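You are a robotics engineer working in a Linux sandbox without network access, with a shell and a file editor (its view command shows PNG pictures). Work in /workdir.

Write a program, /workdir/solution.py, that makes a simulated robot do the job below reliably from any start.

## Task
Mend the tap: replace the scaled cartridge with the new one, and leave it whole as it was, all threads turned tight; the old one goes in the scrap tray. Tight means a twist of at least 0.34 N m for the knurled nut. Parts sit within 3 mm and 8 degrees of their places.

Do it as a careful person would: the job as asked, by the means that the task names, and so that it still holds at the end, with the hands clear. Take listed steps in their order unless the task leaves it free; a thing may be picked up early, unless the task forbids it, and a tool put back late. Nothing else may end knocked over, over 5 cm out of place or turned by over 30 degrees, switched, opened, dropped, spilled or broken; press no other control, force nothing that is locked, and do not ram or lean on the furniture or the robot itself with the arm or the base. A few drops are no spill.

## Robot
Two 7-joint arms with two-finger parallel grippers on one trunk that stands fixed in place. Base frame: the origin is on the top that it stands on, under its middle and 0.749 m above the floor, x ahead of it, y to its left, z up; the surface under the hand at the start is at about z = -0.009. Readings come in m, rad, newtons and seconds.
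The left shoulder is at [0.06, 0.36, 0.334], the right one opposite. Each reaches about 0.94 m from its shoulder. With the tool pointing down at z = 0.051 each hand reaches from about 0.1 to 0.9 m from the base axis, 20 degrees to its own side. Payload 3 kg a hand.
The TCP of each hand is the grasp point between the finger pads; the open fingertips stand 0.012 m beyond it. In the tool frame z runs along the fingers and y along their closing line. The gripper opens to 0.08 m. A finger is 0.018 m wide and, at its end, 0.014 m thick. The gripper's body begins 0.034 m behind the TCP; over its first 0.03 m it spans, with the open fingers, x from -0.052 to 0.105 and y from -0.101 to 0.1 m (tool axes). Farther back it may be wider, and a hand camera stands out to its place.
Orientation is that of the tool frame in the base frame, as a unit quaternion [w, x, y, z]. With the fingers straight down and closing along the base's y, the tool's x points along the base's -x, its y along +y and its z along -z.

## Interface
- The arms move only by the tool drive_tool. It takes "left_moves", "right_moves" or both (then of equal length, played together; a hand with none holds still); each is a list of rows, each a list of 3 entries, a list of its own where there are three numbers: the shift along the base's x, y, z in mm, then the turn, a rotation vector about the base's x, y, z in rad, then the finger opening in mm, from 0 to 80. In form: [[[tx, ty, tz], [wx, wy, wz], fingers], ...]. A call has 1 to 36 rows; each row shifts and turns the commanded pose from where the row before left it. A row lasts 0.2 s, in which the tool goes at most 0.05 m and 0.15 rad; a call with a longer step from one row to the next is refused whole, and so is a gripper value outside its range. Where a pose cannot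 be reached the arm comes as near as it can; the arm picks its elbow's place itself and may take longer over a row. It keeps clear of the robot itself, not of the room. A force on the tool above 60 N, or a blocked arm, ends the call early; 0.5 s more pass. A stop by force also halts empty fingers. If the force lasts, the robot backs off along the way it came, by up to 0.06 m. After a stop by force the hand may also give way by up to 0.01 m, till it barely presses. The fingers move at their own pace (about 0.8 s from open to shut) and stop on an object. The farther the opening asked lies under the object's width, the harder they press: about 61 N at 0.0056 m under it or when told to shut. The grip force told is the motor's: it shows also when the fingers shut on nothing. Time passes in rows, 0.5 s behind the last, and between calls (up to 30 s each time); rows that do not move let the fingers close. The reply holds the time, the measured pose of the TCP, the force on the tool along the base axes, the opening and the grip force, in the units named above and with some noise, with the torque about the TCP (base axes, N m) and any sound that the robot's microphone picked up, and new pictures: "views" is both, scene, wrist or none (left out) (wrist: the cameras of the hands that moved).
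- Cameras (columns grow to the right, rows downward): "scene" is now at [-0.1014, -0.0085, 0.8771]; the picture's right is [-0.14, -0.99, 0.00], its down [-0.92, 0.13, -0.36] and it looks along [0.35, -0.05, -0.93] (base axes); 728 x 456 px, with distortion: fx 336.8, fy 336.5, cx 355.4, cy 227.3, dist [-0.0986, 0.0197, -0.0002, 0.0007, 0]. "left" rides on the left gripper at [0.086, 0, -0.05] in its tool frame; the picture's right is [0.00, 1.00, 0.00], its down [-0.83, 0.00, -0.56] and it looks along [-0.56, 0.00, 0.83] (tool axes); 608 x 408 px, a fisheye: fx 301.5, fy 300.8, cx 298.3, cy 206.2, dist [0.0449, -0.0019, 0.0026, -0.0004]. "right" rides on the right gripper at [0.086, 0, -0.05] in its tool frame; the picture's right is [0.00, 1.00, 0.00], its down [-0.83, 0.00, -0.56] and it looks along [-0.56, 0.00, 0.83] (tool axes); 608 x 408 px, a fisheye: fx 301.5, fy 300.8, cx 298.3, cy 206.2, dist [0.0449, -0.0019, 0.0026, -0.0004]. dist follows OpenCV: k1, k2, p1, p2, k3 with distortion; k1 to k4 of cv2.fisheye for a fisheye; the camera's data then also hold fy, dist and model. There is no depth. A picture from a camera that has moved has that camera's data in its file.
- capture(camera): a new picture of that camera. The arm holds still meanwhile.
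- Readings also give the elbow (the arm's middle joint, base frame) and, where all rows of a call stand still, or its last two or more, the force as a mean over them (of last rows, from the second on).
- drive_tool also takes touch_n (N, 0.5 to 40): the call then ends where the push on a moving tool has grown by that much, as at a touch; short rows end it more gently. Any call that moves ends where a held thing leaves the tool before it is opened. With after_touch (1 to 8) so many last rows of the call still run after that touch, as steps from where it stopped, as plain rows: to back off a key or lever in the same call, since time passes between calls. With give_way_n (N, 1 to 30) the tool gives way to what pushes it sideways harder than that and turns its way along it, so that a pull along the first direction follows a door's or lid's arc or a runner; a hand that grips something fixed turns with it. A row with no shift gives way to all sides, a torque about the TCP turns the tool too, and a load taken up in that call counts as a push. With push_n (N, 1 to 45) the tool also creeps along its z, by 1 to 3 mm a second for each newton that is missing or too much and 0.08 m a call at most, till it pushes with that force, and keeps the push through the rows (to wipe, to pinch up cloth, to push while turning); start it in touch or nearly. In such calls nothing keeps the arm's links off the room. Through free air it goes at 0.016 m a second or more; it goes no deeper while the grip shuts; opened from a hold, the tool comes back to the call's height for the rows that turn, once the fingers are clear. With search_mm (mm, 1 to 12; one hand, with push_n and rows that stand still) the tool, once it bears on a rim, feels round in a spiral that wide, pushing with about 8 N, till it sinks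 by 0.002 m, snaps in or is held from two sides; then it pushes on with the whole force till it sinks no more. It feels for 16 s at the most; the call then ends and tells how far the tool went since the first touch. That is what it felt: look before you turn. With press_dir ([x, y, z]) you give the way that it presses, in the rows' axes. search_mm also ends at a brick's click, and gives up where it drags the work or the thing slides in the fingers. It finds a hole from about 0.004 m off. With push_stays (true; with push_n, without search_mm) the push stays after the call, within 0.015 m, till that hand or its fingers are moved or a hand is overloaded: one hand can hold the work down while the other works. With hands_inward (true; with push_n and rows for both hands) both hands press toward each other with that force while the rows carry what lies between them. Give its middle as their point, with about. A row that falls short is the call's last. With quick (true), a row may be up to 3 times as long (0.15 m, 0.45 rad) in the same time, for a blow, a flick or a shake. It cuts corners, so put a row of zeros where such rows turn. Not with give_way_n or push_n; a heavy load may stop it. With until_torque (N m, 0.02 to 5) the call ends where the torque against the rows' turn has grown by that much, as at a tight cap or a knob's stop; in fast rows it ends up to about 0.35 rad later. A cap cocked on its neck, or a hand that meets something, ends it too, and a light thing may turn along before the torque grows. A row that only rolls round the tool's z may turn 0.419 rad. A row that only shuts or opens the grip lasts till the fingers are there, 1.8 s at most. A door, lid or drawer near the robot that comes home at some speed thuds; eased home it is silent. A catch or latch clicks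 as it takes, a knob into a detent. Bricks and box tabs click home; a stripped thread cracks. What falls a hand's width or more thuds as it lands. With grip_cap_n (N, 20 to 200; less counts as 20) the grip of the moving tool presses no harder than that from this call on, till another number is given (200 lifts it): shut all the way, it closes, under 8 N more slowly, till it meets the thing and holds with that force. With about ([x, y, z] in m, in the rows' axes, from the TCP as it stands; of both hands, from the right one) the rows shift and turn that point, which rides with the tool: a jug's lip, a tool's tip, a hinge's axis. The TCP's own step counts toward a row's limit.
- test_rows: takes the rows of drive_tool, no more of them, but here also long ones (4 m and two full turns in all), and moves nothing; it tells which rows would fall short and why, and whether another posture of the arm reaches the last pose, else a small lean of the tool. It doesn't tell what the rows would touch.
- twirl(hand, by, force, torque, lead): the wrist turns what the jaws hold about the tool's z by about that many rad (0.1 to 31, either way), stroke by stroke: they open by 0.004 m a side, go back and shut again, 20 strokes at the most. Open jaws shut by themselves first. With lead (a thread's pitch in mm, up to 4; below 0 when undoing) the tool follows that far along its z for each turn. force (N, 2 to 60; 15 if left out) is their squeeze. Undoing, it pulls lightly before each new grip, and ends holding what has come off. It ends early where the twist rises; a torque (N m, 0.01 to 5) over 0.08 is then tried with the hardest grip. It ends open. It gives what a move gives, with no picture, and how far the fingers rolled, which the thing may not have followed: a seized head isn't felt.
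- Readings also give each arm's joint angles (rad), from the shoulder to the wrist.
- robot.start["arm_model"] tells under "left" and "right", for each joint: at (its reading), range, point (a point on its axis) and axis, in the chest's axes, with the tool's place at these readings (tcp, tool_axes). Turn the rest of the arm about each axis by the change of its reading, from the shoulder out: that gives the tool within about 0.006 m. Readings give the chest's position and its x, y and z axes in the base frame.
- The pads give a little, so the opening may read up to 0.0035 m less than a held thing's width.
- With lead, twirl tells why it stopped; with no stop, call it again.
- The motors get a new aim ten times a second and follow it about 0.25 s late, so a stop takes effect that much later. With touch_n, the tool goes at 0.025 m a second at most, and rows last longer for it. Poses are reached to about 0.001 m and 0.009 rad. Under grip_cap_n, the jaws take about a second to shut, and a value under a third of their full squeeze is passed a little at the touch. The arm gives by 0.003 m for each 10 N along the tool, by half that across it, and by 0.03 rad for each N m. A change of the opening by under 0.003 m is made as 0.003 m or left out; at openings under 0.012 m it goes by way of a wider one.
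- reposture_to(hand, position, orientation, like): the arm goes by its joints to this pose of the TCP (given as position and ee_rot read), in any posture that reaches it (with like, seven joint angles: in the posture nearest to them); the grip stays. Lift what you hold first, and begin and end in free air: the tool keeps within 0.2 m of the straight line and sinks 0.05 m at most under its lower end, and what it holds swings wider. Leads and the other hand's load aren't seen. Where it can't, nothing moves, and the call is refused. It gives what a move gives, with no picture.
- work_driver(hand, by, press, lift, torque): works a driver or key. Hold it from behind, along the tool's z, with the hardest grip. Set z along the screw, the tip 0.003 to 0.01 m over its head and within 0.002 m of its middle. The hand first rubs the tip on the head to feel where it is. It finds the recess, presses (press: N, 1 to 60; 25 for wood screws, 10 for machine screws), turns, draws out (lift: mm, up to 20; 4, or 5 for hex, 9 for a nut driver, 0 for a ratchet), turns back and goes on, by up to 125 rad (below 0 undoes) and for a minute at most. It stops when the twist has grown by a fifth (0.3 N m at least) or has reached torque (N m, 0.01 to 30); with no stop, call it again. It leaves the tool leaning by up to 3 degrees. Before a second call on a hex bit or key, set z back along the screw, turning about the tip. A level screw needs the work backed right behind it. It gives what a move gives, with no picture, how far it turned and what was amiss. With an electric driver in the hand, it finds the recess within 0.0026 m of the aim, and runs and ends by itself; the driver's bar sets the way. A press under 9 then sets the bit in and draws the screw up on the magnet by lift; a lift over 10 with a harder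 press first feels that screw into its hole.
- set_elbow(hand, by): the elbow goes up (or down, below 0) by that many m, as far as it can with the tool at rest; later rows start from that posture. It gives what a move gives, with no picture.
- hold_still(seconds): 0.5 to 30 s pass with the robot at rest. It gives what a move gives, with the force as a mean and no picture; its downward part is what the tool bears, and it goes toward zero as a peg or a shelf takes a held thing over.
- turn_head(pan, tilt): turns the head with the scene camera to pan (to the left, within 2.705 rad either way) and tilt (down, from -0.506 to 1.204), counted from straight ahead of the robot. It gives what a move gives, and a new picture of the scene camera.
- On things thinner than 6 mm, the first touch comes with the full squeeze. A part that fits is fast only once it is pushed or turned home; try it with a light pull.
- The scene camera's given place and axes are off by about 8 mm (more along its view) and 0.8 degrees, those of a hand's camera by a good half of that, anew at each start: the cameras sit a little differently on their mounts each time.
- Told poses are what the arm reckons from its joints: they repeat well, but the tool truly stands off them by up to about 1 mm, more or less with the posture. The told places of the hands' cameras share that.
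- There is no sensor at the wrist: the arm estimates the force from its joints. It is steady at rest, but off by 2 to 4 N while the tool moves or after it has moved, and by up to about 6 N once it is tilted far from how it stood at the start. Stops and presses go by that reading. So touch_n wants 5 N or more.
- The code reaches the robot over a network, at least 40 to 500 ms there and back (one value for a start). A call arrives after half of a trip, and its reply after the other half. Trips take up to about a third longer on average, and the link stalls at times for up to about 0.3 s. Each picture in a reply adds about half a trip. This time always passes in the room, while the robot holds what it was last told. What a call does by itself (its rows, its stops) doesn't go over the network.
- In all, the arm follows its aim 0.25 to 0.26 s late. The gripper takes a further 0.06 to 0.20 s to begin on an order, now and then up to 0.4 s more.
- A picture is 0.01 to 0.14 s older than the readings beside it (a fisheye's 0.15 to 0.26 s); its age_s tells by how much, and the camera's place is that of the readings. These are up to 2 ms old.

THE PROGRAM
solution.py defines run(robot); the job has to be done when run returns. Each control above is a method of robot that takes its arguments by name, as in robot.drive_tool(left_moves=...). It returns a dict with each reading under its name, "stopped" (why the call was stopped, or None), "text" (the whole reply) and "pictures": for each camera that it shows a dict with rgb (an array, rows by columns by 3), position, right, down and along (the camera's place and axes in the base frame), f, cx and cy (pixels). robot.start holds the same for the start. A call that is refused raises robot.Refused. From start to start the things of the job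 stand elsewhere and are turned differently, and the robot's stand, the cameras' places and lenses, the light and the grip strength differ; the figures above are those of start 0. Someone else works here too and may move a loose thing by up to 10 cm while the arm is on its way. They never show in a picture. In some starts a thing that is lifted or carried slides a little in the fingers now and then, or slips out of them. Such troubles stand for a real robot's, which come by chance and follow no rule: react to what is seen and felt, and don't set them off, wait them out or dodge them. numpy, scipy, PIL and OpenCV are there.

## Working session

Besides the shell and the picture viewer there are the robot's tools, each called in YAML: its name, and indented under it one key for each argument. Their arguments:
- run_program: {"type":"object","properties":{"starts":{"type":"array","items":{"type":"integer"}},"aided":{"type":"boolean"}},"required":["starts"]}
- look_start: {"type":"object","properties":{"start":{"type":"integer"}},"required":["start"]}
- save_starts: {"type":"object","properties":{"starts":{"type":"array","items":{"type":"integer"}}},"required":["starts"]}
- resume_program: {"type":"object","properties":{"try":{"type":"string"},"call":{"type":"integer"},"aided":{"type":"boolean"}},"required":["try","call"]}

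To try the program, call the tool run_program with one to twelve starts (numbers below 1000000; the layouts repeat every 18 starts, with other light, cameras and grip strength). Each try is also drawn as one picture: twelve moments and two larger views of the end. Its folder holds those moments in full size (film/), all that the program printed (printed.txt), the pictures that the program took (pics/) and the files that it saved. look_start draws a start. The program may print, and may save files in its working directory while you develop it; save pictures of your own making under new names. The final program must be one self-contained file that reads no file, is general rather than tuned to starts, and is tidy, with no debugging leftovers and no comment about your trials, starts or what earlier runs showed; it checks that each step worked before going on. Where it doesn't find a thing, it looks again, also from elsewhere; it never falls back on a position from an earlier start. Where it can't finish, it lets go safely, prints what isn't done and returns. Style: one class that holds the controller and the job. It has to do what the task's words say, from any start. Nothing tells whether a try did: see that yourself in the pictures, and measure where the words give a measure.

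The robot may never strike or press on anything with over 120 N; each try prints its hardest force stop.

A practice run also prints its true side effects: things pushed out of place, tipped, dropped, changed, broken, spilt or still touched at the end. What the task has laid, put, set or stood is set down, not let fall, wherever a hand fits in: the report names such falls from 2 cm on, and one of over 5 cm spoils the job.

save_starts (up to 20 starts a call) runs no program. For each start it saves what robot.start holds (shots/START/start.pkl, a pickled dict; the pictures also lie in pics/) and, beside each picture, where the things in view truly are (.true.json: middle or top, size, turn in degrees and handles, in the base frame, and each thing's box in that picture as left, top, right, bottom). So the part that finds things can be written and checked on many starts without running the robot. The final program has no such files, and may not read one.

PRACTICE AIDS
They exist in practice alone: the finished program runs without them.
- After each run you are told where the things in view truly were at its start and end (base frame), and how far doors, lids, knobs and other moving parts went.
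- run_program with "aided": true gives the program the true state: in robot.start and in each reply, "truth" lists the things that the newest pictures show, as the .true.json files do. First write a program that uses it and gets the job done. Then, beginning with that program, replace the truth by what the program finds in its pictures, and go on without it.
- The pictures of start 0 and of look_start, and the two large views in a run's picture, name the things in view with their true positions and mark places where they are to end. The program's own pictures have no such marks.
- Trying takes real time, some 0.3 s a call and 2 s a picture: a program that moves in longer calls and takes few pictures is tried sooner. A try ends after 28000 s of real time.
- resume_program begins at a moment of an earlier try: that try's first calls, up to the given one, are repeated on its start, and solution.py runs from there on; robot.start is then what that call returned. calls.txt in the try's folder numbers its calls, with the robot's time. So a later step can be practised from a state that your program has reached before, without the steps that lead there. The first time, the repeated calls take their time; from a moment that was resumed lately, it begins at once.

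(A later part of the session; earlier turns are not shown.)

```bash
cd /workdir && sed -n 1,420p src/e_job.py
```

```text
# ---------------------------------------------------------------- the job

class TapMender:
    """Works with the right hand. A step that goes wrong raises RuntimeError and is tried again."""

    def __init__(self, robot):
        self.robot = robot
        self.reading = robot.start
        self.sounds = ""
        self.opening = 80.0
        self.mount = CAMERA_MOUNT
        self.sightings = []
        self.site = self.tray = self.leaflet = self.wall = self.top = self.room = None
        self.scale = 1.12
        self.parts = parts_at(self.scale)
        self.lever, self.dome, self.ring, self.nut, self.old, self.new = self.parts
        for part in self.parts:
            part.pose, part.where = None, "lost" if part is self.new else "tap"
        self.held = self.in_hand = None
        self.attempt = 0

    def work(self):
        steps = [("find and measure the tap", self.survey),
                 ("take the lever off", lambda: self.bring(self.lever, "table")),
                 ("take the dome cover off", lambda: self.bring(self.dome, "table")),
                 ("measure the open tap", self.measure_open_tap),
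                 ("take the stop ring off", lambda: self.bring(self.ring, "table")),
                 ("take the knurled nut off", lambda: self.bring(self.nut, "table")),
                 ("put the old cartridge in the scrap tray", lambda: self.bring(self.old, "tray")),
                 ("put the new cartridge in", lambda: self.bring(self.new, "tap")),
                 ("screw the knurled nut tight", lambda: self.bring(self.nut, "tap")),
                 ("put the stop ring on", lambda: self.bring(self.ring, "tap")),
                 ("press the dome cover on", lambda: self.bring(self.dome, "tap")),
                 ("put the lever on", lambda: self.bring(self.lever, "tap"))]
        while steps and self.manage(*steps[0]):
            steps.pop(0)
        if not self.manage("take the hand clear", self.withdraw):
            steps.append(("take the hand clear", None))
        for name, _ in steps:
            print("Not done:", name)

    def manage(self, name, step):
        """Tries a step till it has worked, and tells whether it did."""
        for self.attempt in range(12):
            try:
                step()
            except (RuntimeError, self.robot.Refused) as trouble:
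                print("Trouble:", trouble)
            else:
                print("Done:", name)
                return True
        return False

    # ------------------------------------------------------------ moving

    def measured(self, hand="right"):
        w, x, y, z = self.reading[hand + "_ee_rot"]
        return pose(1000 * np.array(self.reading[hand + "_position"]), Rotation.from_quat([x, y, z, w]).as_rotvec())

    def width(self):
        return 1000 * self.reading["right_gripper_width"]

    def drive(self, rows, **options):
        """Plays the rows and tells whether they ran to their end."""
        complete = True
        while rows and complete:
            self.reading = self.robot.drive_tool(right_moves=rows[:36], **options)
            self.opening, rows = rows[:36][-1][2], rows[36:]
            self.sounds += str(self.reading.get("heard", ""))
            complete = not self.reading["stopped"] and "out of reach" not in self.reading["text"]
        if self.held:
            part = self.held
            part.pose = self.measured() @ self.in_hand
            if self.width() < 0.85 * part.width - 3 or "left the tool" in str(self.reading["stopped"]):
                self.let_go(part)
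                raise RuntimeError(f"the {part.name} slipped out of the fingers")
        return complete

    def move(self, target, step=35.0, **options):
        return self.drive(rows_of(line(self.measured(), target, step), self.opening), **options)

    def rise(self, height, step=12.0):
        if height > 0 and not self.move(raised(self.measured(), height), step):
            raise RuntimeError("the hand was stopped on its way up")

    def set_fingers(self, opening, **options):
        self.drive(screw_rows(0, 0, opening), **options)

    def lower(self, target, beyond=0.0, step=3.0):
        """Goes down till it touches, at most so far beyond the target; gives the height left over the target."""
        gap = np.inf
        for _ in range(4):
            self.move(raised(target, -beyond), step, touch_n=6)
            before, gap = gap, self.measured()[2, 3] - target[2, 3]
            if gap < 1.5 or gap > before - 0.5:
                break
        return gap

    def obstacles(self, without=()):
        """All that stands round the hand, as one shape in the base frame."""
        things = [(scaled(BOARD + BODY, self.scale), self.site), (TRAY, self.tray), (LEAFLET, self.leaflet),
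                  (WALL, self.wall)]
        things += [(part.shape, part.pose) for part in self.parts
                   if part.where not in ("hand", "lost") and not any(part is other for other in without)]
        return ROBOT + [solid for shape, place in things if place is not None for solid in placed(shape, place)]

    def is_clear(self, path, opening, margin, without=(), load=True):
        """Whether hand, wrist and load keep that far from everything, and the hand's body from the table."""
        shape = self.obstacles(without)
        tips = skin(fingers(opening) + (placed(self.held.shape, self.in_hand) if self.held and load else []))
        for tool in path:
            wrist = wrist_of(tool)
            forearm = wrist + np.outer([0, 60, 120], unit((SHOULDER - wrist) * [1, 1, 0]) + 0.4 * UP)
            if (apply(tool, HAND_SKIN)[:, 2].min() < self.site[2, 3] + 5
                    or distance(shape, apply(tool, np.r_[HAND_SKIN, tips])).min() < margin
                    or distance(shape[len(ROBOT):], forearm).min() < 65):
                return False
        return True

    def can_follow(self, path):
        coarse = [path[index] for index in np.unique(np.linspace(0, len(path) - 1, 36).round().astype(int))]
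        return "every row is in reach" in self.robot.test_rows(right_moves=rows_of(coarse, self.opening))["text"]

    def arches(self, start, target):
        """Ways from over the start to over the target: ever higher ones, straight or by way of the tap."""
        hub = tool_pose(self.site[:3, 3] + 280 * UP, easy_heading(self.site[:3, 3]))
        if apart(start, target) < 30:
            yield [start, target]
        for height, via in ((135, []), (200, []), (260, []), (135, [hub]), (260, [hub]), (340, []), (420, [hub])):
            yield [raised(tool, max(self.site[2, 3] + height - tool[2, 3], 0)) for tool in (start, *via, target)]

    def travel(self, target, opening=None, onward=()):
        """Goes to the target by a clear way, if there is one from which the arm also reaches the onward poses."""
        if not all(within_reach(tool) for tool in (target, *onward)):
            return False
        start, span = self.measured(), max(self.width(), opening or 0)
        for way in self.arches(start, target):
            if self.is_clear(line(target, way[-1], 18), span, 2) and all(
                    self.is_clear(line(a, b, 18)[1:], span, 13 if apart(a, b) > 30 else 3) for a, b in zip(way, way[1:])):
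                path = [start] + path_through([start, *way, target])
                if self.can_follow(path + path_through([target, *onward]) + [(target, *onward)[-1]]):
                    if not self.drive(rows_of(path, self.opening if opening is None else opening)):
                        raise RuntimeError("the arm was stopped on its way")
                    return True
        return False

    def raise_elbow(self):
        if abs(self.reading["right_joint angles"][2]) > 0.7:
            self.reading = self.robot.set_elbow(hand="right", by=0.3)

    def awkwardness(self, tool):
        """How far the wrist is rolled from the wished roll, which is another at each attempt."""
        return abs(roll_of(tool) - (-0.3, 0.6, -1.1)[self.attempt % 3])

    def park_left_arm(self):
        if self.measured("left")[1, 3] < 750:
            stations = [self.measured("left"), tool_pose((350, 700, 450), 0.8), tool_pose((20, 820, 450), 1.6)]
            rows = rows_of(path_through(stations), 80)
            for index in range(0, len(rows), 36):
                self.reading = self.robot.drive_tool(left_moves=rows[index:index + 36])
        if self.measured("left")[1, 3] < 600:
            raise RuntimeError("the left arm did not get out of the way")

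    def withdraw(self):
        """Sets down what the hand still holds and takes the hand up, clear of everything."""
        if self.held:
            self.bring(self.held, "table")
        self.rise(320 - self.measured()[2, 3])

    # ------------------------------------------------------------ measuring the tap

    def look(self):
        self.drive(screw_rows(0, 0, self.opening), views="wrist")
        view = view_of(self.reading["pictures"]["right"])
        view.tool = view.camera @ inverse(CAMERA_MOUNT)
        view.tool[:3, 3] = self.measured()[:3, 3]
        view.camera, view.opening = view.tool @ self.mount, self.width()
        view.usable[silhouette(view, placed(fingers(view.opening), view.tool), 2)] = 0
        return view

    def look_from_head(self):
        """A view by the head's camera, which turns for each further attempt."""
        if self.attempt:
            self.robot.turn_head(pan=(-0.4, 0, 0.4)[self.attempt % 3], tilt=1.1)
        return view_of(self.robot.capture(camera="scene")["pictures"]["scene"])

    def survey(self):
        """Finds the things roughly from the head, then measures the tap with the hand's camera."""
        self.park_left_arm()
        self.mount = find_mount(self.look(), self.width())
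        if self.site is not None:
            self.travel(tool_pose((540, -300, 420), 0))
        scene = self.look_from_head()
        board, self.leaflet = find_board(table_map(scene, 15)), find_leaflet(table_map(scene, -5))
        if board is None or self.leaflet is None:
            raise RuntimeError("the tap and its leaflet are not to be seen")
        places = [board @ pose((0, 0, -5), (0, 0, yaw)) @ pose((-10, 0, 0)) for yaw in np.radians(range(0, 360, 4))]
        _, rough = match(scene, scaled(WHOLE_TAP, 1.04), places, [(40, 0, 0), (0, 40, 0)])
        self.place_tap(rough, 1.12)
        self.measure_whole_tap()
        seen, _ = fit_pose([scene], scaled(WHOLE_TAP, self.scale), raised(rough, self.site[2, 3] - rough[2, 3]),
                           (8, 8, 0.1, 0.001, 0.001, 0.05))
        scene.camera = shifted(scene.camera, self.site[:3, 3] - seen[:3, 3])
        self.map_table(scene)

    def place_tap(self, site, scale):
        self.site, self.scale = site, scale
        for part, sized in zip(self.parts, parts_at(scale)):
            vars(part).update(vars(sized))
            if part.where in ("tap", "lost"):
                part.pose = raised(site, part.seat)

    def views_of_tap(self, height, rolls):
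        for roll in rolls:
            point = self.site[:3, 3] + (175 * self.scale + height) * UP
            if self.travel(tool_pose(point, easy_heading(point) + roll), 80):
                yield self.look()

    def refine_tap(self, reaches):
        mount, site, scale, support = calibrate(self.sightings, self.mount, self.site, self.scale, reaches)
        if support < 0.35:
            raise RuntimeError("the tap's edges don't show where they should")
        self.mount = mount
        self.place_tap(site, scale)

    def measure_whole_tap(self):
        for view in self.views_of_tap(70, np.roll((-1.7, -0.8, 0.6), self.attempt)):
            places = [turned(self.site, (yaw + flip) * UP) for yaw in np.radians(range(-8, 9, 2)) for flip in (0, np.pi)]
            finds = ((*match(view, scaled(WHOLE_TAP, scale), places, [(32, 0, 0), (0, 32, 0)]), scale)
                     for scale in np.arange(0.93, 1.18, 0.03))
            score, site, scale = max(finds, key=lambda find: find[0])
            if score > 0.3:
                break
        else:
            raise RuntimeError("the hand's camera does not find the tap")
        self.place_tap(site, scale)
        self.sightings = []
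        for view in itertools.chain([view], self.views_of_tap(45, (-0.9, 0.3, 1.4))):
            self.sightings.append((view, WHOLE_TAP))
            self.refine_tap((9, 5, 3, 2))

    def measure_open_tap(self):
        """Measures again, now that the matt parts show the tap's axis."""
        self.sightings += [(view, OPEN_TAP) for view in self.views_of_tap(18, (-1.6, 1.5))]
        self.refine_tap((4, 2.5, 2))

    def map_table(self, scene):
        """Notes where leaflet, wall, tray and new cartridge stand, and how much room there is at each spot."""
        table = table_map(scene, self.site[2, 3])
        leaflet = find_leaflet(table)
        self.leaflet = raised(self.leaflet if leaflet is None else leaflet, self.site[2, 3])
        self.room = MAP_STEP * cv2.distanceTransform(cv2.medianBlur(table.bare.astype(np.uint8), 3), cv2.DIST_L2, 5)
        self.top, self.wall = find_table(self.room)
        if not self.spot_tray(scene):
            self.search_tray()
        if not self.spot([self.new], scene) and not self.search(self.new):
            raise RuntimeError("the new cartridge is not to be seen")

    # ------------------------------------------------------------ finding the loose things

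    def lookouts(self, near):
        """Views straight down on the table, first round a pose and then all over."""
        spots = sorted(grid((180, 400, 620), (-400, -100, 200)).reshape(-1, 2), key=lambda spot: aside(spot, near))
        for spot, roll in itertools.product([near[:2, 3], *spots], (-0.9, 0.9)):
            for height, pitch in ((270, 0.5), (270, 0), (400, 0.5)):
                point = np.array([*spot, height + 70.0])
                tool = tool_pose(point, easy_heading(point) + roll, pitch) @ pose(-CAMERA_MOUNT[:3, 3])
                if self.travel(tool, None if self.held else 80):
                    yield self.look()
                    break

    def spot_tray(self, view):
        """Looks for the tray all over a view, and notes where it is."""
        rough = find_tray(table_map(view, self.site[2, 3] + 20))
        if rough is None:
            return False
        places = [turned(raised(rough, self.site[2, 3]), yaw * UP) for yaw in np.radians(range(0, 180, 4))]
        score, tray = max((match(view, scaled(TRAY_RIM, size), places, [(20, 0, 0), (0, 20, 0)])
                           for size in (0.97, 1.03)), key=lambda find: find[0])
        if score > 0.3:
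            self.tray = tray
        return score > 0.3

    def search_tray(self):
        if not any(self.spot_tray(view) for view in self.lookouts(self.site if self.tray is None else self.tray)):
            raise RuntimeError("the scrap tray is not to be seen")

    def ground_at(self, point):
        """What lies under a point, and at what height."""
        table = self.site[2, 3]
        if distance(placed(scaled(BOARD[:1], self.scale), self.site), np.array([*point[:2], table + 9])) < 0:
            return "board", table + BOARD[0].high[2] * self.scale
        if self.tray is not None and distance(placed(TRAY_RIM, self.tray), np.array([*point[:2], table + 9])) < 0:
            return "tray", table + 4
        return "table", table

    def fit_on_ground(self, part, view, point, reach):
        """How well the part fits the view when it rests within reach of the point, and in what pose."""
        foot, covers, finds = np.array([*point[:2], self.ground_at(point)[1]]), self.obstacles([part]), []
        for tumbled, rest in enumerate(part.rests if self.attempt else part.rests[:1]):
            period = 2 * np.pi if tumbled == 1 else part.period
            guesses = [pose(foot, yaw * UP) @ rest for yaw in heading_of(part.pose) + np.arange(0, period + 0.01, 0.15)]
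            _, place = match(view, part.shape, guesses, [(reach, 0, 0), (0, reach, 0)], covers)
            score, place = match(view, part.shape, [place], [(8, 0, 0), (0, 8, 0)], covers)
            spread = (3, 3, 0.3, 0.003, 0.003, 0.1 if period else 0.001)
            place, support = fit_pose([view], part.shape, place, spread, covers)
            has_room = distance(covers, apply(place, part.middle) + 5 * UP) > 3
            finds.append(((score + support) / 2 * has_room - 0.05 * bool(tumbled), place))
        return max(finds, key=lambda find: find[0])

    def fit_on_tap(self, part, view):
        """How well the part fits the view in its seat, or else lodged over it, and in what pose."""
        covers, finds = self.obstacles([part]), []
        for lift, ways, spread, doubt in ((2, [7 * UP], (0.4, 0.4, 2, 0.02, 0.02, 0.05), 0.05),
                                          (18, np.diag([4, 4, 14]), (1.5, 1.5, 2, 0.06, 0.06, 0.05), 0.17)):
            guess = pose(self.site[:3, 3] + (part.seat + lift) * UP, yaw_of(part.pose) * UP)
            score, place = match(view, part.shape, [guess], ways, covers)
            place, support = fit_pose([view], part.shape, place, spread, covers)
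            finds.append(((score + support) / 2 - doubt, place))
        return max(finds, key=lambda find: find[0])

    def sight(self, part, view):
        """Looks for a part close to where it is thought to be, and notes where it is."""
        if part.where == "tap":
            merit, place = self.fit_on_tap(part, view)
        else:
            merit, place = self.fit_on_ground(part, view, middle_of(part), 16)
        if merit > 0.3:
            part.pose = place
        return merit > 0.3

    def spot(self, parts, view, wanted=lambda point: True, least=0.34):
        """Tries the parts on whatever unknown the view shows at wanted points, and notes the one that fits."""
        known = self.obstacles() + (placed(self.held.shape, self.held.pose) if self.held else [])
        points = filter(wanted, clutter(view, known, self.top, self.site[2, 3] + 22))
        finds = [(*self.fit_on_ground(part, view, point, 30), part)
                 for point in itertools.islice(points, 6) for part in parts]
        finds = [(merit, place, part) for merit, place, part in finds
                 if merit > least and (part.where == "lost" or apart(place, part.pose) > 10)]
        if finds:
            _, place, part = max(finds, key=lambda find: find[0])
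            part.pose, part.where = place, self.ground_at(apply(place, part.middle))[0]
        return bool(finds)

    def spot_newcomer(self, view, place, handled):
        """Whether one of the other waiting parts has come to stand near a place."""
        others = [part for part in self.parts if part.where == "table" and part is not handled]
        return self.spot([part for part in others if apart(part.pose, place) < 210], view,
                         lambda point: aside(point, place) < 100, 0.45)

    def search(self, part, wanted=lambda point: True):
        return any(self.spot([part], view, wanted) for view in self.lookouts(part.pose))

    def check_grip(self, view):
        """Measures whether the held part has slid along the fingers or shifted and turned between them."""
        part, tool = self.held, view.tool
        start, (x, y, z) = tool @ self.in_hand, tool[:3, :3].T
        leaning = [turned(start, angle * y, tool[:3, 3]) for angle in np.radians(range(-24, 25, 3))]
        finds = []
        for places, ways, spread, doubt in (([start], [z], (0.3, 0.3, 0.3, 0.002, 0.002, 0.002), 0),
                                            ([start], [11 * z], (0.3, 0.3, 2, 0.002, 0.002, 0.002), 0.05),
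                                            (leaning, [9 * x, 9 * z], (2, 0.3, 2, 0.005, 0.05, 0.002), 0.22)):
            score, place = match(view, part.shape, places, ways)
            place, support = fit_pose([view], part.shape, place, spread, frame=tool)
            if len(ways) == 1:
                place = shifted(start, z * (z @ (place[:3, 3] - start[:3, 3])) * (doubt > 0))
            finds.append(((score + support) / 2 - doubt, place))
        part.pose = max(finds, key=lambda find: find[0])[1]
        self.in_hand = inverse(tool) @ part.pose

    # ------------------------------------------------------------ handling

    def bring(self, part, goal):
        """Takes a part from wherever it is to the table, the tray or its seat in the tap."""
        self.raise_elbow()
        tried_often = self.held and self.attempt % 3 == 0
        if not self.held:
            self.pick(part, goal)
        self.lift_clear()
        if goal != "table" and (tried_often or not self.suits(part, goal, self.in_hand)):
            self.set_down(part, "table")
            raise RuntimeError(f"the {part.name} needs another grip")
        if goal == "tap":
            self.insert(part)
        else:
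            self.set_down(part, goal)

    def lowest_grip(self):
        """The height under which the palm would meet the cartridge's stem."""
        return self.site[2, 3] + STEM_TOP * self.scale - PALM + 1.2

    def over_tap(self):
        """The height at which a part's foot passes freely over the tap."""
        has_stem = "tap" in (self.old.where, self.new.where)
        return self.site[2, 3] + (STEM_TOP if has_stem else BODY[1].z1) * self.scale + 18

    def gap_for(self, part):
        return min(part.width + 24, 80)

    def grips(self, part):
        """Poses of the tool that would hold the part where it is and have room to get there, the best first."""
        point, in_tap, options = apply(part.pose, part.height * UP), part.where == "tap", []
        if in_tap and aside(point, self.site) < 1.5:
            point[:2] = self.site[:2, 3]
        point[2] = max(point[2], self.lowest_grip() if in_tap else self.ground_at(point)[1] + FINGERTIP + 1.3)
        pitches = (0,) if in_tap and part is not self.old else (0, 0.35, -0.35, 0.55, -0.55, 0.75, -0.75)
        for (rank, spin), pitch in itertools.product(enumerate(part.spins if is_upright(part) else (0, np.pi)), pitches):
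            dip = FINGERTIP * (np.cos(pitch) - 1) + 9 * abs(np.sin(pitch))
            tool = tool_pose(point + dip * UP, heading_of(part.pose) + spin, pitch)
            lift = max(self.site[2, 3] + 5.5 - apply(tool, HAND_SKIN)[:, 2].min(), 0)
            if within_reach(tool) and lift <= (0 if is_upright(part) else 5):
                slant = np.pi - lean_of(inverse(tool) @ part.pose)
                options.append((8 * slant + self.awkwardness(tool) + 0.6 * rank * (part is self.lever), raised(tool, lift)))
        stack = [other for other in self.parts if other.where == "tap"] if in_tap else [part]
        return (tool for _, tool in sorted(options, key=lambda option: option[0])
                if self.is_clear(line(tool, raised(tool, 62), 15), self.gap_for(part), 4, stack))

    def go_above(self, part, goal):
        """Takes the open hand over a grip, if possible one that suits the goal; gives it, and whether it was there."""
        suited = (grip for grip in self.grips(part) if self.suits(part, goal, inverse(grip) @ part.pose))
```

```bash
cd /workdir && sed -n 421,900p src/e_job.py
```

```text
        for grip in itertools.chain(suited, self.grips(part)):
            here, above = self.measured(), raised(grip, 62)
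            if apart(here, above) < 6 and np.linalg.norm(turn_between(here, above)) < 0.12:
                return grip, True
            if self.travel(above, self.gap_for(part), [grip]):
                return grip, False
        if part.where != "tap":
            part.where = "lost"
        raise RuntimeError(f"the hand can't get at the {part.name}")

    def approach(self, part, goal):
        """Brings the hand over a part till a fresh picture shows it right below."""
        seen, empty = False, []

        def untried(point):
            return all(aside(point, place) > 25 for place in empty[1:])

        for _ in range(8):
            if part.where == "lost" and not self.search(part, untried):
                self.settle(part)
                raise RuntimeError(f"the {part.name} is not to be seen")
            grip, there = self.go_above(part, goal)
            if seen and there:
                return grip
            view = self.look()
            seen = self.sight(part, view)
            if not seen:
                part.where = "lost"
                empty.append(pose(middle_of(part)))
                self.spot([part], view, untried)
            elif part.where != "tap":
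                self.spot_newcomer(view, part.pose, part)
        raise RuntimeError(f"the {part.name} is not where it seemed to be")

    def pick(self, part, goal):
        grip = self.approach(part, goal)
        self.opening = self.gap_for(part)
        self.move(raised(grip, 54))
        if self.lower(grip) > 3:
            self.rise(raised(grip, 62)[2, 3] - self.measured()[2, 3])
            raise RuntimeError(f"the hand met something on its way down to the {part.name}")
        self.set_fingers(0, grip_cap_n=min(part.squeeze + 15 * self.attempt * (part.where == "tap"), 200))
        if not -5 < self.width() - part.width < 3:
            self.set_fingers(self.gap_for(part))
            self.rise(62)
            part.where = "lost" if self.attempt % 2 else part.where
            raise RuntimeError(f"the fingers missed the {part.name}")
        if part is self.nut and part.where == "tap":
            part.pose = self.unscrew()
        self.held, self.in_hand, part.where = part, inverse(self.measured()) @ part.pose, "hand"
        self.rise(16, 4)

    def lift_clear(self):
        """Lifts the held part off its ground, or over the top of the tap if it is on or in that."""
        points = apply(self.held.pose, skin(self.held.shape))
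        middle = points.mean(0)
        level = self.over_tap() if aside(middle, self.site) < 50 else self.ground_at(middle)[1] + 30
        self.rise(level - points[:, 2].min())

    def settle(self, part):
        """Takes it that a part has come to rest right under the place where it last was."""
        point, rest = middle_of(part), min(part.rests, key=lambda rest: abs(lean_of(rest) - lean_of(part.pose)))
        on_tap = aside(point, self.site) < 15 and is_upright(part)
        part.where, height = ("tap", self.site[2, 3] + part.seat) if on_tap else self.ground_at(point)
        part.pose = pose((*point[:2], height), heading_of(part.pose) * UP) @ rest

    def let_go(self, part):
        self.held = None
        self.settle(part)
        self.set_fingers(self.gap_for(part))

    def leave(self, part):
        """Lets go, takes the hand up and sees that the part stays behind."""
        self.let_go(part)
        self.rise(14)
        seen = self.sight(part, self.look())
        self.rise(48)
        if not seen and not self.sight(part, self.look()):
            raise RuntimeError(f"the {part.name} is not where it was let go")

    def free_spots(self):
        """Points of the table where a part can wait, the handiest first."""
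        points, room = MAP[::4, ::4].reshape(-1, 3) + self.site[2, 3] * UP, self.room[::4, ::4].ravel()
        room = np.minimum(room + 10, distance(self.obstacles(), points + 5 * UP))
        reach, left = (np.hypot(*(points - SHOULDER * [1, side, 1])[:, :2].T) for side in (1, -1))
        usable = (room > 50) & (reach > 365) & (reach < 690) & (left > 280) & (points[:, 0] > 170) & (points[:, 0] < 580)
        cost = np.linalg.norm(points - self.site[:3, 3], axis=1) - 3 * np.minimum(room, 80)
        spots = []
        for point in points[usable][np.argsort(cost[usable])]:
            if all(np.linalg.norm(point - other) > 40 for other in spots):
                spots.append(point)
                yield point

    def stances(self, part, in_hand):
        """The poses over the origin in which the part can be put on the ground from this grip, upright ones first."""
        for rest in part.rests:
            for lean in (0, 0.17, -0.17, 0.33, -0.33):
                stance = turned(rest, (0, lean, 0), (0, 0, 0))
                stance = raised(stance, -apply(stance, skin(part.shape, 4))[:, 2].min() if lean else 0)
                tool = stance @ inverse(in_hand)
                if tool[2, 2] < -0.45 and apply(tool, HAND_SKIN)[:, 2].min() > 5:
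                    yield stance
                    break

    def places(self, part, goal, in_hand):
        """Poses at the goal in which the hand could leave the part from this grip, the best first."""
        def handiest(places):
            return sorted(places, key=lambda place: self.awkwardness(place @ inverse(in_hand)))

        if goal == "tap":
            seats = (self.site @ pose(part.seat * UP, yaw * UP) for yaw in part.seatings)
            options = handiest(seat for seat in seats
                               if in_hand[2, 2] < -0.97 and abs(roll_of(seat @ inverse(in_hand)) + 0.3) < 2.2)
        else:
            spots = list(itertools.islice(self.free_spots(), 25)) if goal == "table" else apply(self.tray, TRAY_SPOTS)
            options = (place for stance in self.stances(part, in_hand) for spot in spots
                       for place in handiest(pose(spot, yaw * UP) @ stance for yaw in np.radians(range(0, 360, 20))))
        for place in options:
            tool = place @ inverse(in_hand)
            margin, without = (4, self.parts) if goal == "tap" else (10, [part])
            if within_reach(tool) and within_reach(raised(tool, 62)) and self.is_clear(
                    line(tool, raised(tool, 62), 20), self.gap_for(part), margin, without, goal != "tap"):
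                yield place

    def suits(self, part, goal, in_hand):
        return next(self.places(part, goal, in_hand), None) is not None

    def carry_over(self, goal, height):
        """Takes the held part that high over a place at the goal; gives the pose it is to stand in, and a view."""
        for place in itertools.islice(self.places(self.held, goal, self.in_hand), 60):
            tool = place @ inverse(self.in_hand)
            if self.travel(raised(tool, height), onward=[tool]):
                view = self.look()
                self.check_grip(view)
                return place, view
        raise RuntimeError(f"the hand can't bring the {self.held.name} to the {goal} in this grip")

    def set_down(self, part, goal):
        place, view = self.carry_over(goal, 60)
        tray = self.tray
        if goal == "tray" and not self.spot_tray(view):
            self.search_tray()
        if apart(tray, self.tray) > 12 or self.spot_newcomer(view, place, part):
            raise RuntimeError(f"things stand otherwise than thought where the {part.name} was to go")
        tool = place @ inverse(self.in_hand)
        if not self.travel(raised(tool, 50), onward=[tool]):
            raise RuntimeError(f"the {part.name} has turned too far in the fingers")
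        if self.lower(raised(tool, 14)) > 3 or self.lower(tool, beyond=12, step=1.5) > 9:
            self.room = np.minimum(self.room, np.linalg.norm(MAP - place[:3, 3], axis=-1))
            self.rise(40)
            raise RuntimeError(f"something is in the way under the {part.name}")
        self.leave(part)
        if goal == "tray" and self.spot_tray(self.look()):
            part.where = self.ground_at(middle_of(part))[0]
        if part.where != goal or goal == "table" and not is_upright(part):
            raise RuntimeError(f"the {part.name} does not stand on the {goal}")

    def insert(self, part):
        """Takes the held part over the tap, feels it down into its seat and makes it fast."""
        lift = self.over_tap() - self.site[2, 3] - part.seat
        seat, _ = self.carry_over("tap", lift)
        landing = THREAD_LENGTH * self.scale if part is self.nut else 0
        tool = raised(turned(seat, next(part.twists) * UP), landing) @ inverse(self.in_hand)
        if not self.suits(part, "tap", self.in_hand):
            raise RuntimeError(f"the {part.name} has turned too far in the fingers")
        self.sounds = ""
        self.move(raised(tool, lift - landing - 6))
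        gap = self.lower(tool, beyond=min(3, tool[2, 3] - self.lowest_grip()), step=2)
        for _ in range(0 if "snap" in self.sounds else 3):
            self.drive(screw_rows(0, 0, 0) * 3, push_n=part.push, search_mm=4, press_dir=[0, 0, -1])
            before, gap = gap, self.measured()[2, 3] - tool[2, 3]
            if gap < 2 or gap > before - 1:
                break
        if gap > 4:
            raise RuntimeError(f"the {part.name} stopped {gap:.0f} mm over its seat")
        twist = self.screw_on() if part is self.nut else None
        self.leave(part)
        if part.pose[2, 3] > seat[2, 3] + (4 if part is self.dome else 2.5):
            raise RuntimeError(f"the {part.name} is not down in its seat")
        if part.period and abs(wrapped(yaw_of(part.pose) - yaw_of(seat), part.period)) > np.radians(7):
            raise RuntimeError(f"the {part.name} sits turned")
        if part is self.nut:
            self.make_tight(twist)
        if part is self.dome and "snap" not in self.sounds:
            self.press_dome()

    def press_dome(self):
        """Presses on the dome cover with the fingertips till it snaps home."""
        top = self.site[:3, 3] + (self.dome.seat + DOME[-1].z1 * self.scale + FINGERTIP) * UP
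        self.set_fingers(24 * self.scale)
        self.lower(tool_pose(top, heading_of(self.measured())), beyond=2, step=2)
        for push in (25, 35, 45, 45):
            if "snap" not in self.sounds:
                self.drive(screw_rows(0, 0, self.opening) * 8, push_n=push, press_dir=[0, 0, -1])
        self.rise(50)
        if "snap" not in self.sounds:
            raise RuntimeError("the dome cover did not snap home")

    # ------------------------------------------------------------ the nut

    def stroke(self):
        """The headings between which the hand can turn the nut freely, and how far that takes it along."""
        point = np.array([*self.site[:2, 3], self.lowest_grip()])
        headings = easy_heading(point) + np.linspace(-1.75, 1.75, 15)
        runs = itertools.groupby(headings, lambda heading: self.is_clear([tool_pose(point, heading)], 70, 8, self.parts, False))
        widest = max((list(run) for free, run in runs if free), key=len, default=[])
        if len(widest) < 3:
            raise RuntimeError("there is no room to turn the nut")
        return widest[0], widest[-1], THREAD_PITCH * (widest[-1] - widest[0]) / (2 * np.pi)

    def shut_on_nut(self):
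        self.set_fingers(0, grip_cap_n=self.nut.squeeze)
        if abs(self.width() - self.nut.width) > 3:
            self.set_fingers(self.gap_for(self.nut))
            raise RuntimeError("the fingers missed the nut")

    def regrip_nut(self, heading, height):
        """Lets the nut go, turns the hand to the heading and grips again."""
        gap, tool = self.nut.width + 11, self.measured()
        grip = tool_pose((*self.site[:2, 3], self.lowest_grip() + height), heading)
        self.drive(screw_rows(0, 0, gap) + screw_rows(roll_of(grip) - roll_of(tool), grip[2, 3] - tool[2, 3] + 1, gap))
        self.move(grip)
        self.shut_on_nut()

    def strain_nut(self, way):
        """Turns the nut in small steps (way 1 undoes, -1 tightens); gives the twist that it bore."""
        def torque(angle, opening):
            self.drive(screw_rows(way * angle, 0, opening))
            return -way * self.reading["right_wrist_torque"][2]

        gap = self.nut.width + 11
        self.drive(screw_rows(0, 0, gap) + screw_rows(-0.4 * way, 0, gap, 0.14))
        idle = np.mean([torque(0.04, gap) for _ in range(4)])
        self.shut_on_nut()
        twists = [0, 0, 0]
        while len(twists) < 14 and max(twists) < 3 * TIGHT:
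            twists.append(torque(0.05, 0) - idle)
        self.set_fingers(gap)
        return max(twists) if max(twists) >= 3 * TIGHT else np.mean(sorted(twists)[-3:])

    def strain_nut_from_aside(self, way):
        """The same with a leaning hand, whose pads reach further down the nut; gives 0 if there is no room."""
        gap, point = self.nut.width + 11, self.site[:3, 3] + (STEM_TOP * self.scale - 47.5) * UP
        rolls = sorted(np.arange(-2.4, 2.5, 0.3), key=lambda roll: abs(roll - 0.6))
        for pitch, roll in itertools.product((1.0, -1.0), rolls):
            grip = tool_pose(point, easy_heading(point) + roll, pitch)
            sweep = [turned(grip, angle * UP) for angle in np.linspace(-0.4, 0.4, 7)]
            if (self.is_clear(sweep + line(grip, raised(grip, 80), 15), gap, 3, [self.nut, self.old, self.new])
                    and self.travel(raised(grip, 80), gap, [grip, *sweep])):
                twist = self.strain_nut(way) if self.lower(grip) < 4 else 0
                self.rise(80)
                return twist
        return 0

    def unscrew(self):
        """Turns the nut back, stroke by stroke, till it follows a light pull; gives its pose."""
        first, last, lead = self.stroke()
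        for _ in range(int(1.6 * THREAD_LENGTH / lead)):
            self.regrip_nut(first, 0)
            self.drive(screw_rows(last - first, lead, 0, 0.3))
            before = self.measured()[2, 3]
            self.drive(screw_rows(0, 3.5, 0))
            risen = self.measured()[2, 3] - before
            if risen > 2.5:
                return raised(self.site, self.nut.seat + THREAD_LENGTH * self.scale + risen)
            self.drive(screw_rows(0, -3.5, 0))
        self.set_fingers(self.gap_for(self.nut))
        self.rise(62)
        self.strain_nut_from_aside(1)
        raise RuntimeError("the nut has not come off")

    def screw_on(self):
        """Turns the nut down, stroke by stroke, till it stops; gives the twist that it bore."""
        self.held, self.nut.where = None, "tap"
        last, first, lead = self.stroke()
        for count in range(int(1.5 * THREAD_LENGTH / lead) + 1):
            self.regrip_nut(first, max(THREAD_LENGTH - count * lead, lead))
            free = self.drive(screw_rows(0, -1, 0) + screw_rows(last - first, -lead, 0, 0.12), until_torque=0.55)
            if free:
                self.drive(screw_rows(0, 1, 0))
            elif (twist := self.strain_nut(-1)) > TIGHT:
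                return twist
        return self.strain_nut(-1)

    def make_tight(self, twist):
        """Tightens the nut further unless it has borne well over the twist asked for."""
        if twist < 2.2 * TIGHT:
            twist = max(twist, self.strain_nut_from_aside(-1))
        if twist < 1.25 * TIGHT:
            raise RuntimeError(f"the nut bears only {twist:.2f} N m")
        print(f"The nut bears {twist:.2f} N m")


def run(robot):
    TapMender(robot).work()
```

```bash
cd /workdir && cat dev/t9.py && cat dev/wrap.py && cat dev/ed.py && cat dev/slides.py && sed -n 1,200p dev/lib.py
```

```text
exec(open('dev/lib.py').read())
for s in range(36):
    v=view_of(pickle.load(open(f'shots/{s}/start.pkl','rb'))['pictures']['scene']); t=table_map(v,-5)
    room=MAP_STEP * cv2.distanceTransform(cv2.medianBlur(t.bare.astype(np.uint8), 3), cv2.DIST_L2, 5)
    l=find_leaflet(t); b=find_board(table_map(v,15)); tr=find_tray(table_map(v,15)); T={x['name']:x for x in json.load(open(glob.glob(f'shots/{s}/pics/*scene.true.json')[0]))['things']}
    print(s,P6(find_table(room)[1])[[0,1,3]], 'leaf',apply(inverse(l),np.array(T['mixer tap leaflet']['centre'])*1000)[:2],'board',round(aside(np.array(T['dome cover']['centre'])*1000,b)),'tray',tr is not None and round(aside(np.array(T['scrap']['top'])*1000,tr)))


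# ================= development logging (not part of the final program)
import pickle as _pk, time as _tm, traceback as _tb, sys as _sys
np.set_printoptions(precision=2, suppress=True, linewidth=200)
_S = Record(n=0, job=None, truth={}, fits=[], hook=None, said=set())
_print, _log = print, open('log.txt', 'w')
def print(*a):
    _print(*a, file=_log); _log.flush()
    line = ' '.join(map(str, a))[:110]
    if str(a[0]).startswith(('Trouble', 'Not done', 'cpu', 'The nut')) and line not in _S.said and not (a[0] == 'Not done:' and 'nd' in _S.said): _print(line); _S.said |= {line, 'nd' if a[0] == 'Not done:' else ''}
def _p6(T): return np.r_[T[:3, 3], np.degrees([yaw_of(T), lean_of(T)])].round(1).tolist()
class _Spy:
    def __init__(s, r): s._r = r; s.start = r.start; s.Refused = r.Refused
    def __getattr__(s, name):
        f = getattr(s._r, name)
        def call(**kw):
            r = f(**kw)
            who = '>'.join(x.name for x in _tb.extract_stack() if hasattr(TapMender, x.name) and x.name not in ('work', 'drive', 'bring', 'manage'))
            extra = [l[:150] for l in r['text'].split('\n') if l and not l.startswith(('left_', 'right_', 'chest', 'head', 'clock', 'truth', 'left joints', 'right joints', 'stops so far', 'picture', 'right:', 'scene:'))]
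            extra = [e.split('; the commanded')[0].replace('(right hand)', '') for e in extra]
            if name == 'test_rows':
                if 'every row' not in r['text']: print('   test', who, extra)
            elif 'right_position' in r:
                w, x, y, z = r['right_ee_rot']; T = pose(1000 * np.array(r['right_position']), Rotation.from_quat([x, y, z, w]).as_rotvec())
                print('%6.1f %s %s h%.1f l%.1f F%s Tz%.2f w%.1f %s' % (r['clock'], who, T[:3, 3].round(1).tolist(), np.degrees(heading_of(T)), 180 - np.degrees(lean_of(T)), r['right_force'], r['right_wrist_torque'][2], 1000 * r['right_gripper_width'], (extra or '') if 'travel' not in who and 'elbow' not in who else (r['right_joint angles'], extra)))
            if r.get('truth'): _S.truth = {t['name']: t for t in r['truth'] if isinstance(t, dict)}
            _sys.stdout.flush()
            return r
        return call
_view_of, _fit_pose, _match, _calibrate, _look = view_of, fit_pose, match, calibrate, TapMender.look
def view_of(p):
    v = _view_of(p); v.n = _S.n; _S.n += 1
    if p['model'] != 'fisheye': _dump(v)
    return v
def _dump(v):
    j = _S.job
    st = {k: getattr(j, k) for k in ('mount', 'site', 'scale', 'tray', 'leaflet', 'in_hand', 'room', 'top', 'wall', 'attempt')}
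    st['parts'] = [(p.pose, p.where) for p in j.parts]
    who = [x.name for x in _tb.extract_stack() if hasattr(TapMender, x.name)]
    _pk.dump(dict(pic=v.lens, tool=getattr(v, 'tool', None), opening=getattr(v, 'opening', None), state=st, truth=_S.truth, who=who, part=getattr(_S, 'part', None)), open('v%03d.pkl' % v.n, 'wb'))
def _look2(s): v = _look(s); _dump(v); return v
TapMender.look = _look2
_NAMES = {'lever': 'tap lever', 'stop ring': 'scald stop ring', 'old cartridge': 'scaled cartridge'}
def _name(shape): return next((p.name for p in _S.job.parts if p.shape is shape), '?')
def match(view, shape, *a, **k):
    r = _match(view, shape, *a, **k); print('   match v%d %s %.2f %s' % (view.n, _name(shape), r[0], _p6(r[1]))); return r
def fit_pose(views, shape, start, spread, covers=(), **k):
    r = _fit_pose(views, shape, start, spread, covers, **k); n = _name(shape); t = _S.truth.get(_NAMES.get(n, n))
    print('   fit v%d %s %.2f %s' % (views[0].n, n, r[1], _p6(r[0])), ('TRUE', t['centre'], t['foot_top_z'][0], t['yaw'], t['tilt']) if t else '')
    _S.fits.append((views[0].n, n, shape, r[0], r[1], views[0].camera)); _pk.dump(_S.fits, open('fits.pkl', 'wb')); return r
def calibrate(*a):
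    r = _calibrate(*a); d = inverse(CAMERA_MOUNT) @ r[0]
    print('   CAL mount', r[0][:3, 3] - CAMERA_MOUNT[:3, 3], np.degrees(turn_between(pose(), d)), 'site', np.r_[r[1][:3, 3], np.degrees(yaw_of(r[1]))], 'scale %.4f support %.2f' % r[2:]); return r
_cg, _bring = TapMender.check_grip, TapMender.bring
def _cg2(s, v):
    a = s.in_hand; r = _cg(s, v); b = s.in_hand
    print('   GRIP %s moved %s turned %s' % (s.held.name, (b @ inverse(a))[:3, 3], np.degrees(turn_between(a, b)))); return r
TapMender.check_grip = _cg2
_sf = TapMender.set_fingers
def _sf2(s, o, **k):
    _sf(s, o, **k)
    if k: print('   grip force', s.reading['right_gripper_force'])
    if k and _tb.extract_stack()[-2].name == 'pick' and s.reading.get('truth') is not None or k and _tb.extract_stack()[-2].name == 'pick' and _S.truth: s.look()
TapMender.set_fingers = _sf2
def _bring2(s, part, goal): _S.part = part.name; return _bring(s, part, goal)
TapMender.bring = _bring2
def run(robot):
    t = _tm.process_time(); _S.job = TapMender(_Spy(robot))
    (_S.hook or TapMender.work)(_S.job)
    print('cpu %.0f s, pictures %d' % (_tm.process_time() - t, _S.n))
def sub(f,a,b,n=1):
    f='/workdir/'+f; s=open(f).read(); assert s.count(a)==n,(f,a,s.count(a)); open(f,'w').write(s.replace(a,b))
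def swap(f,name,new):
    """replace a def (module level or method) by name"""
    import ast
    f='/workdir/'+f; s=open(f).read(); L=s.split('\n'); n=[x for x in ast.walk(ast.parse(s)) if isinstance(x,ast.FunctionDef) and x.name==name]; assert len(n)==1,(name,len(n))
    L[n[0].lineno-1:n[0].end_lineno+(0 if new.strip() else 1)]=new.strip('\n').split('\n') if new.strip() else []; open(f,'w').write('\n'.join(L))
exec(open('dev/lib.py').read())
N={'lever': 'tap lever', 'stop ring': 'scald stop ring', 'old cartridge': 'scaled cartridge'}
for run in sorted(glob.glob('runs/'+sys.argv[1])):
    ref=None; pos={}
    for f in files(run[5:]):
        d=pickle.load(open(f,'rb'))
        if d['tool'] is None: continue
        for k,t in d['truth'].items():
            c=np.array(t.get('centre') or t.get('top'))*1000
            if k in pos and k!=N.get(d['part'],d['part']) and np.linalg.norm(c-pos[k])>6 or k in pos and 'approach' in d['who'] and np.linalg.norm(c-pos[k])>6: print(run,f[-8:],'MOVED',k,c-pos[k],d['part'],d['who'][-3:],t.get('tilt'))
            pos[k]=c
        t=d['truth'].get(N.get(d['part'],d['part']))
        if not t: continue
        rel=apply(inverse(d['tool']),np.array(t['centre'])*1000)
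        if d['who'][-1]=='pick': ref=rel,t['tilt']
        elif 'carry_over' in d['who'] and ref and (np.linalg.norm(rel-ref[0])>1.5 or t['tilt']>3): print(run,f[-8:],'SLIDE',d['part'],rel-ref[0],ref[1],t['tilt'])
import sys,glob,pickle,json,time,os
exec(compile(''.join(open(f).read() for f in sorted(glob.glob('/workdir/src/*.py'))),'/workdir/build/plain.py','exec'))
np.set_printoptions(precision=2,suppress=True,linewidth=190)
def sheet(ims,out,cols=4):
    ims=list(ims)
    while len(ims)%cols: ims.append(ims[0]*0)
    cv2.imwrite(out,np.vstack([np.hstack(ims[i:i+cols]) for i in range(0,len(ims),cols)])[...,::-1])
def overlay(v,shape,T,covers=(),size=320,pad=14,text=''):
    P=visible_edges(v,shape,T,covers)[0]; p=pixels_of(v,apply(T,P)) if len(P) else np.array([[0,0],[608,408.]])
    c=(p.min(0)+p.max(0))/2; k=size/((p.max(0)-p.min(0)).max()+2*pad); k=-k if v.lens['model']=='fisheye' else k
    A=np.array([[k,0,size/2-k*c[0]],[0,k,size/2-k*c[1]]]); im=cv2.warpAffine(np.asarray(v.lens['rgb']),A,(size,size),flags=cv2.INTER_CUBIC)
    for q in p@A[:,:2].T+A[:,2]: cv2.circle(im,(int(q[0]*16),int(q[1]*16)),12,(0,255,0),-1,cv2.LINE_AA,4)
    cv2.putText(im,text,(2,12),0,0.42,(255,255,0),1,cv2.LINE_AA)
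    return im
def P6(T): return np.r_[T[:3,3],np.degrees([yaw_of(T),lean_of(T)])]
def load(f):
    d=pickle.load(open(f,'rb')); v=view_of(d['pic']); v.d=d; v.f=f; v.who=d['who']; v.truth=d['truth']; v.state=d['state']; v.part=d['part']
    if d['tool'] is not None:
        v.tool,v.opening=d['tool'],d['opening']; v.camera=v.tool@d['state']['mount']
        v.usable[silhouette(v,placed(fingers(v.opening),v.tool),2)]=0
    return v
def who(f): return pickle.load(open(f,'rb'))['who']
def files(run): return sorted(glob.glob(f'/workdir/runs/{run}/v*.pkl'))
def last_state(run): return pickle.load(open(files(run)[-1],'rb'))['state']
def draw(v,items,k=1.0):
    im=cv2.resize(np.asarray(v.lens['rgb']),None,fx=k,fy=k,interpolation=cv2.INTER_CUBIC)
    for P,col in items:
        if len(P):
            for q in (pixels_of(v,P)+0.5)*k-0.5: cv2.circle(im,(int(q[0]*16),int(q[1]*16)),12,col,-1,cv2.LINE_AA,4)
    return np.ascontiguousarray(im[::-1,::-1]) if v.lens['model']=='fisheye' else im
NAMES={'lever': 'tap lever', 'stop ring': 'scald stop ring', 'old cartridge': 'scaled cartridge'}
ORDER=['lever','dome cover','stop ring','knurled nut','old cartridge','new cartridge']
GOOD=['018_start1','018_start2']+[f'019_start{s}' for s in (0,3,4,6,7,8,17)]
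def index(runs):
    out=[]
    for run in runs:
        c=f'/workdir/runs/{run}/index.pk'
        if not os.path.exists(c):
            L=[]
            for f in files(run):
                d=pickle.load(open(f,'rb')); d.pop('pic'); d['state'].pop('room',0); d['state'].pop('top',0); L.append(dict(d,f=f,run=run))
            pickle.dump(L,open(c,'wb'))
        out+=pickle.load(open(c,'rb'))
    return out
def part_of(name,scale): return parts_at(scale)[ORDER.index(name)]
def true_pose(truth,name,scale):
    t=truth.get(NAMES.get(name,name))
    if not t: return None
    c=np.array(t['centre'])*1000; off={'lever':(34,0,17),'dome cover':(0,0,22.5),'stop ring':(0,0,4.25),'knurled nut':(0,0,13.6)}.get(name,(0,0,38.7))
    return pose(c,(0,0,np.radians(t['yaw'])))@pose(turn=(0,np.radians(t['tilt'])*(name=='lever'),0))@pose(-np.array(off)*scale)
```

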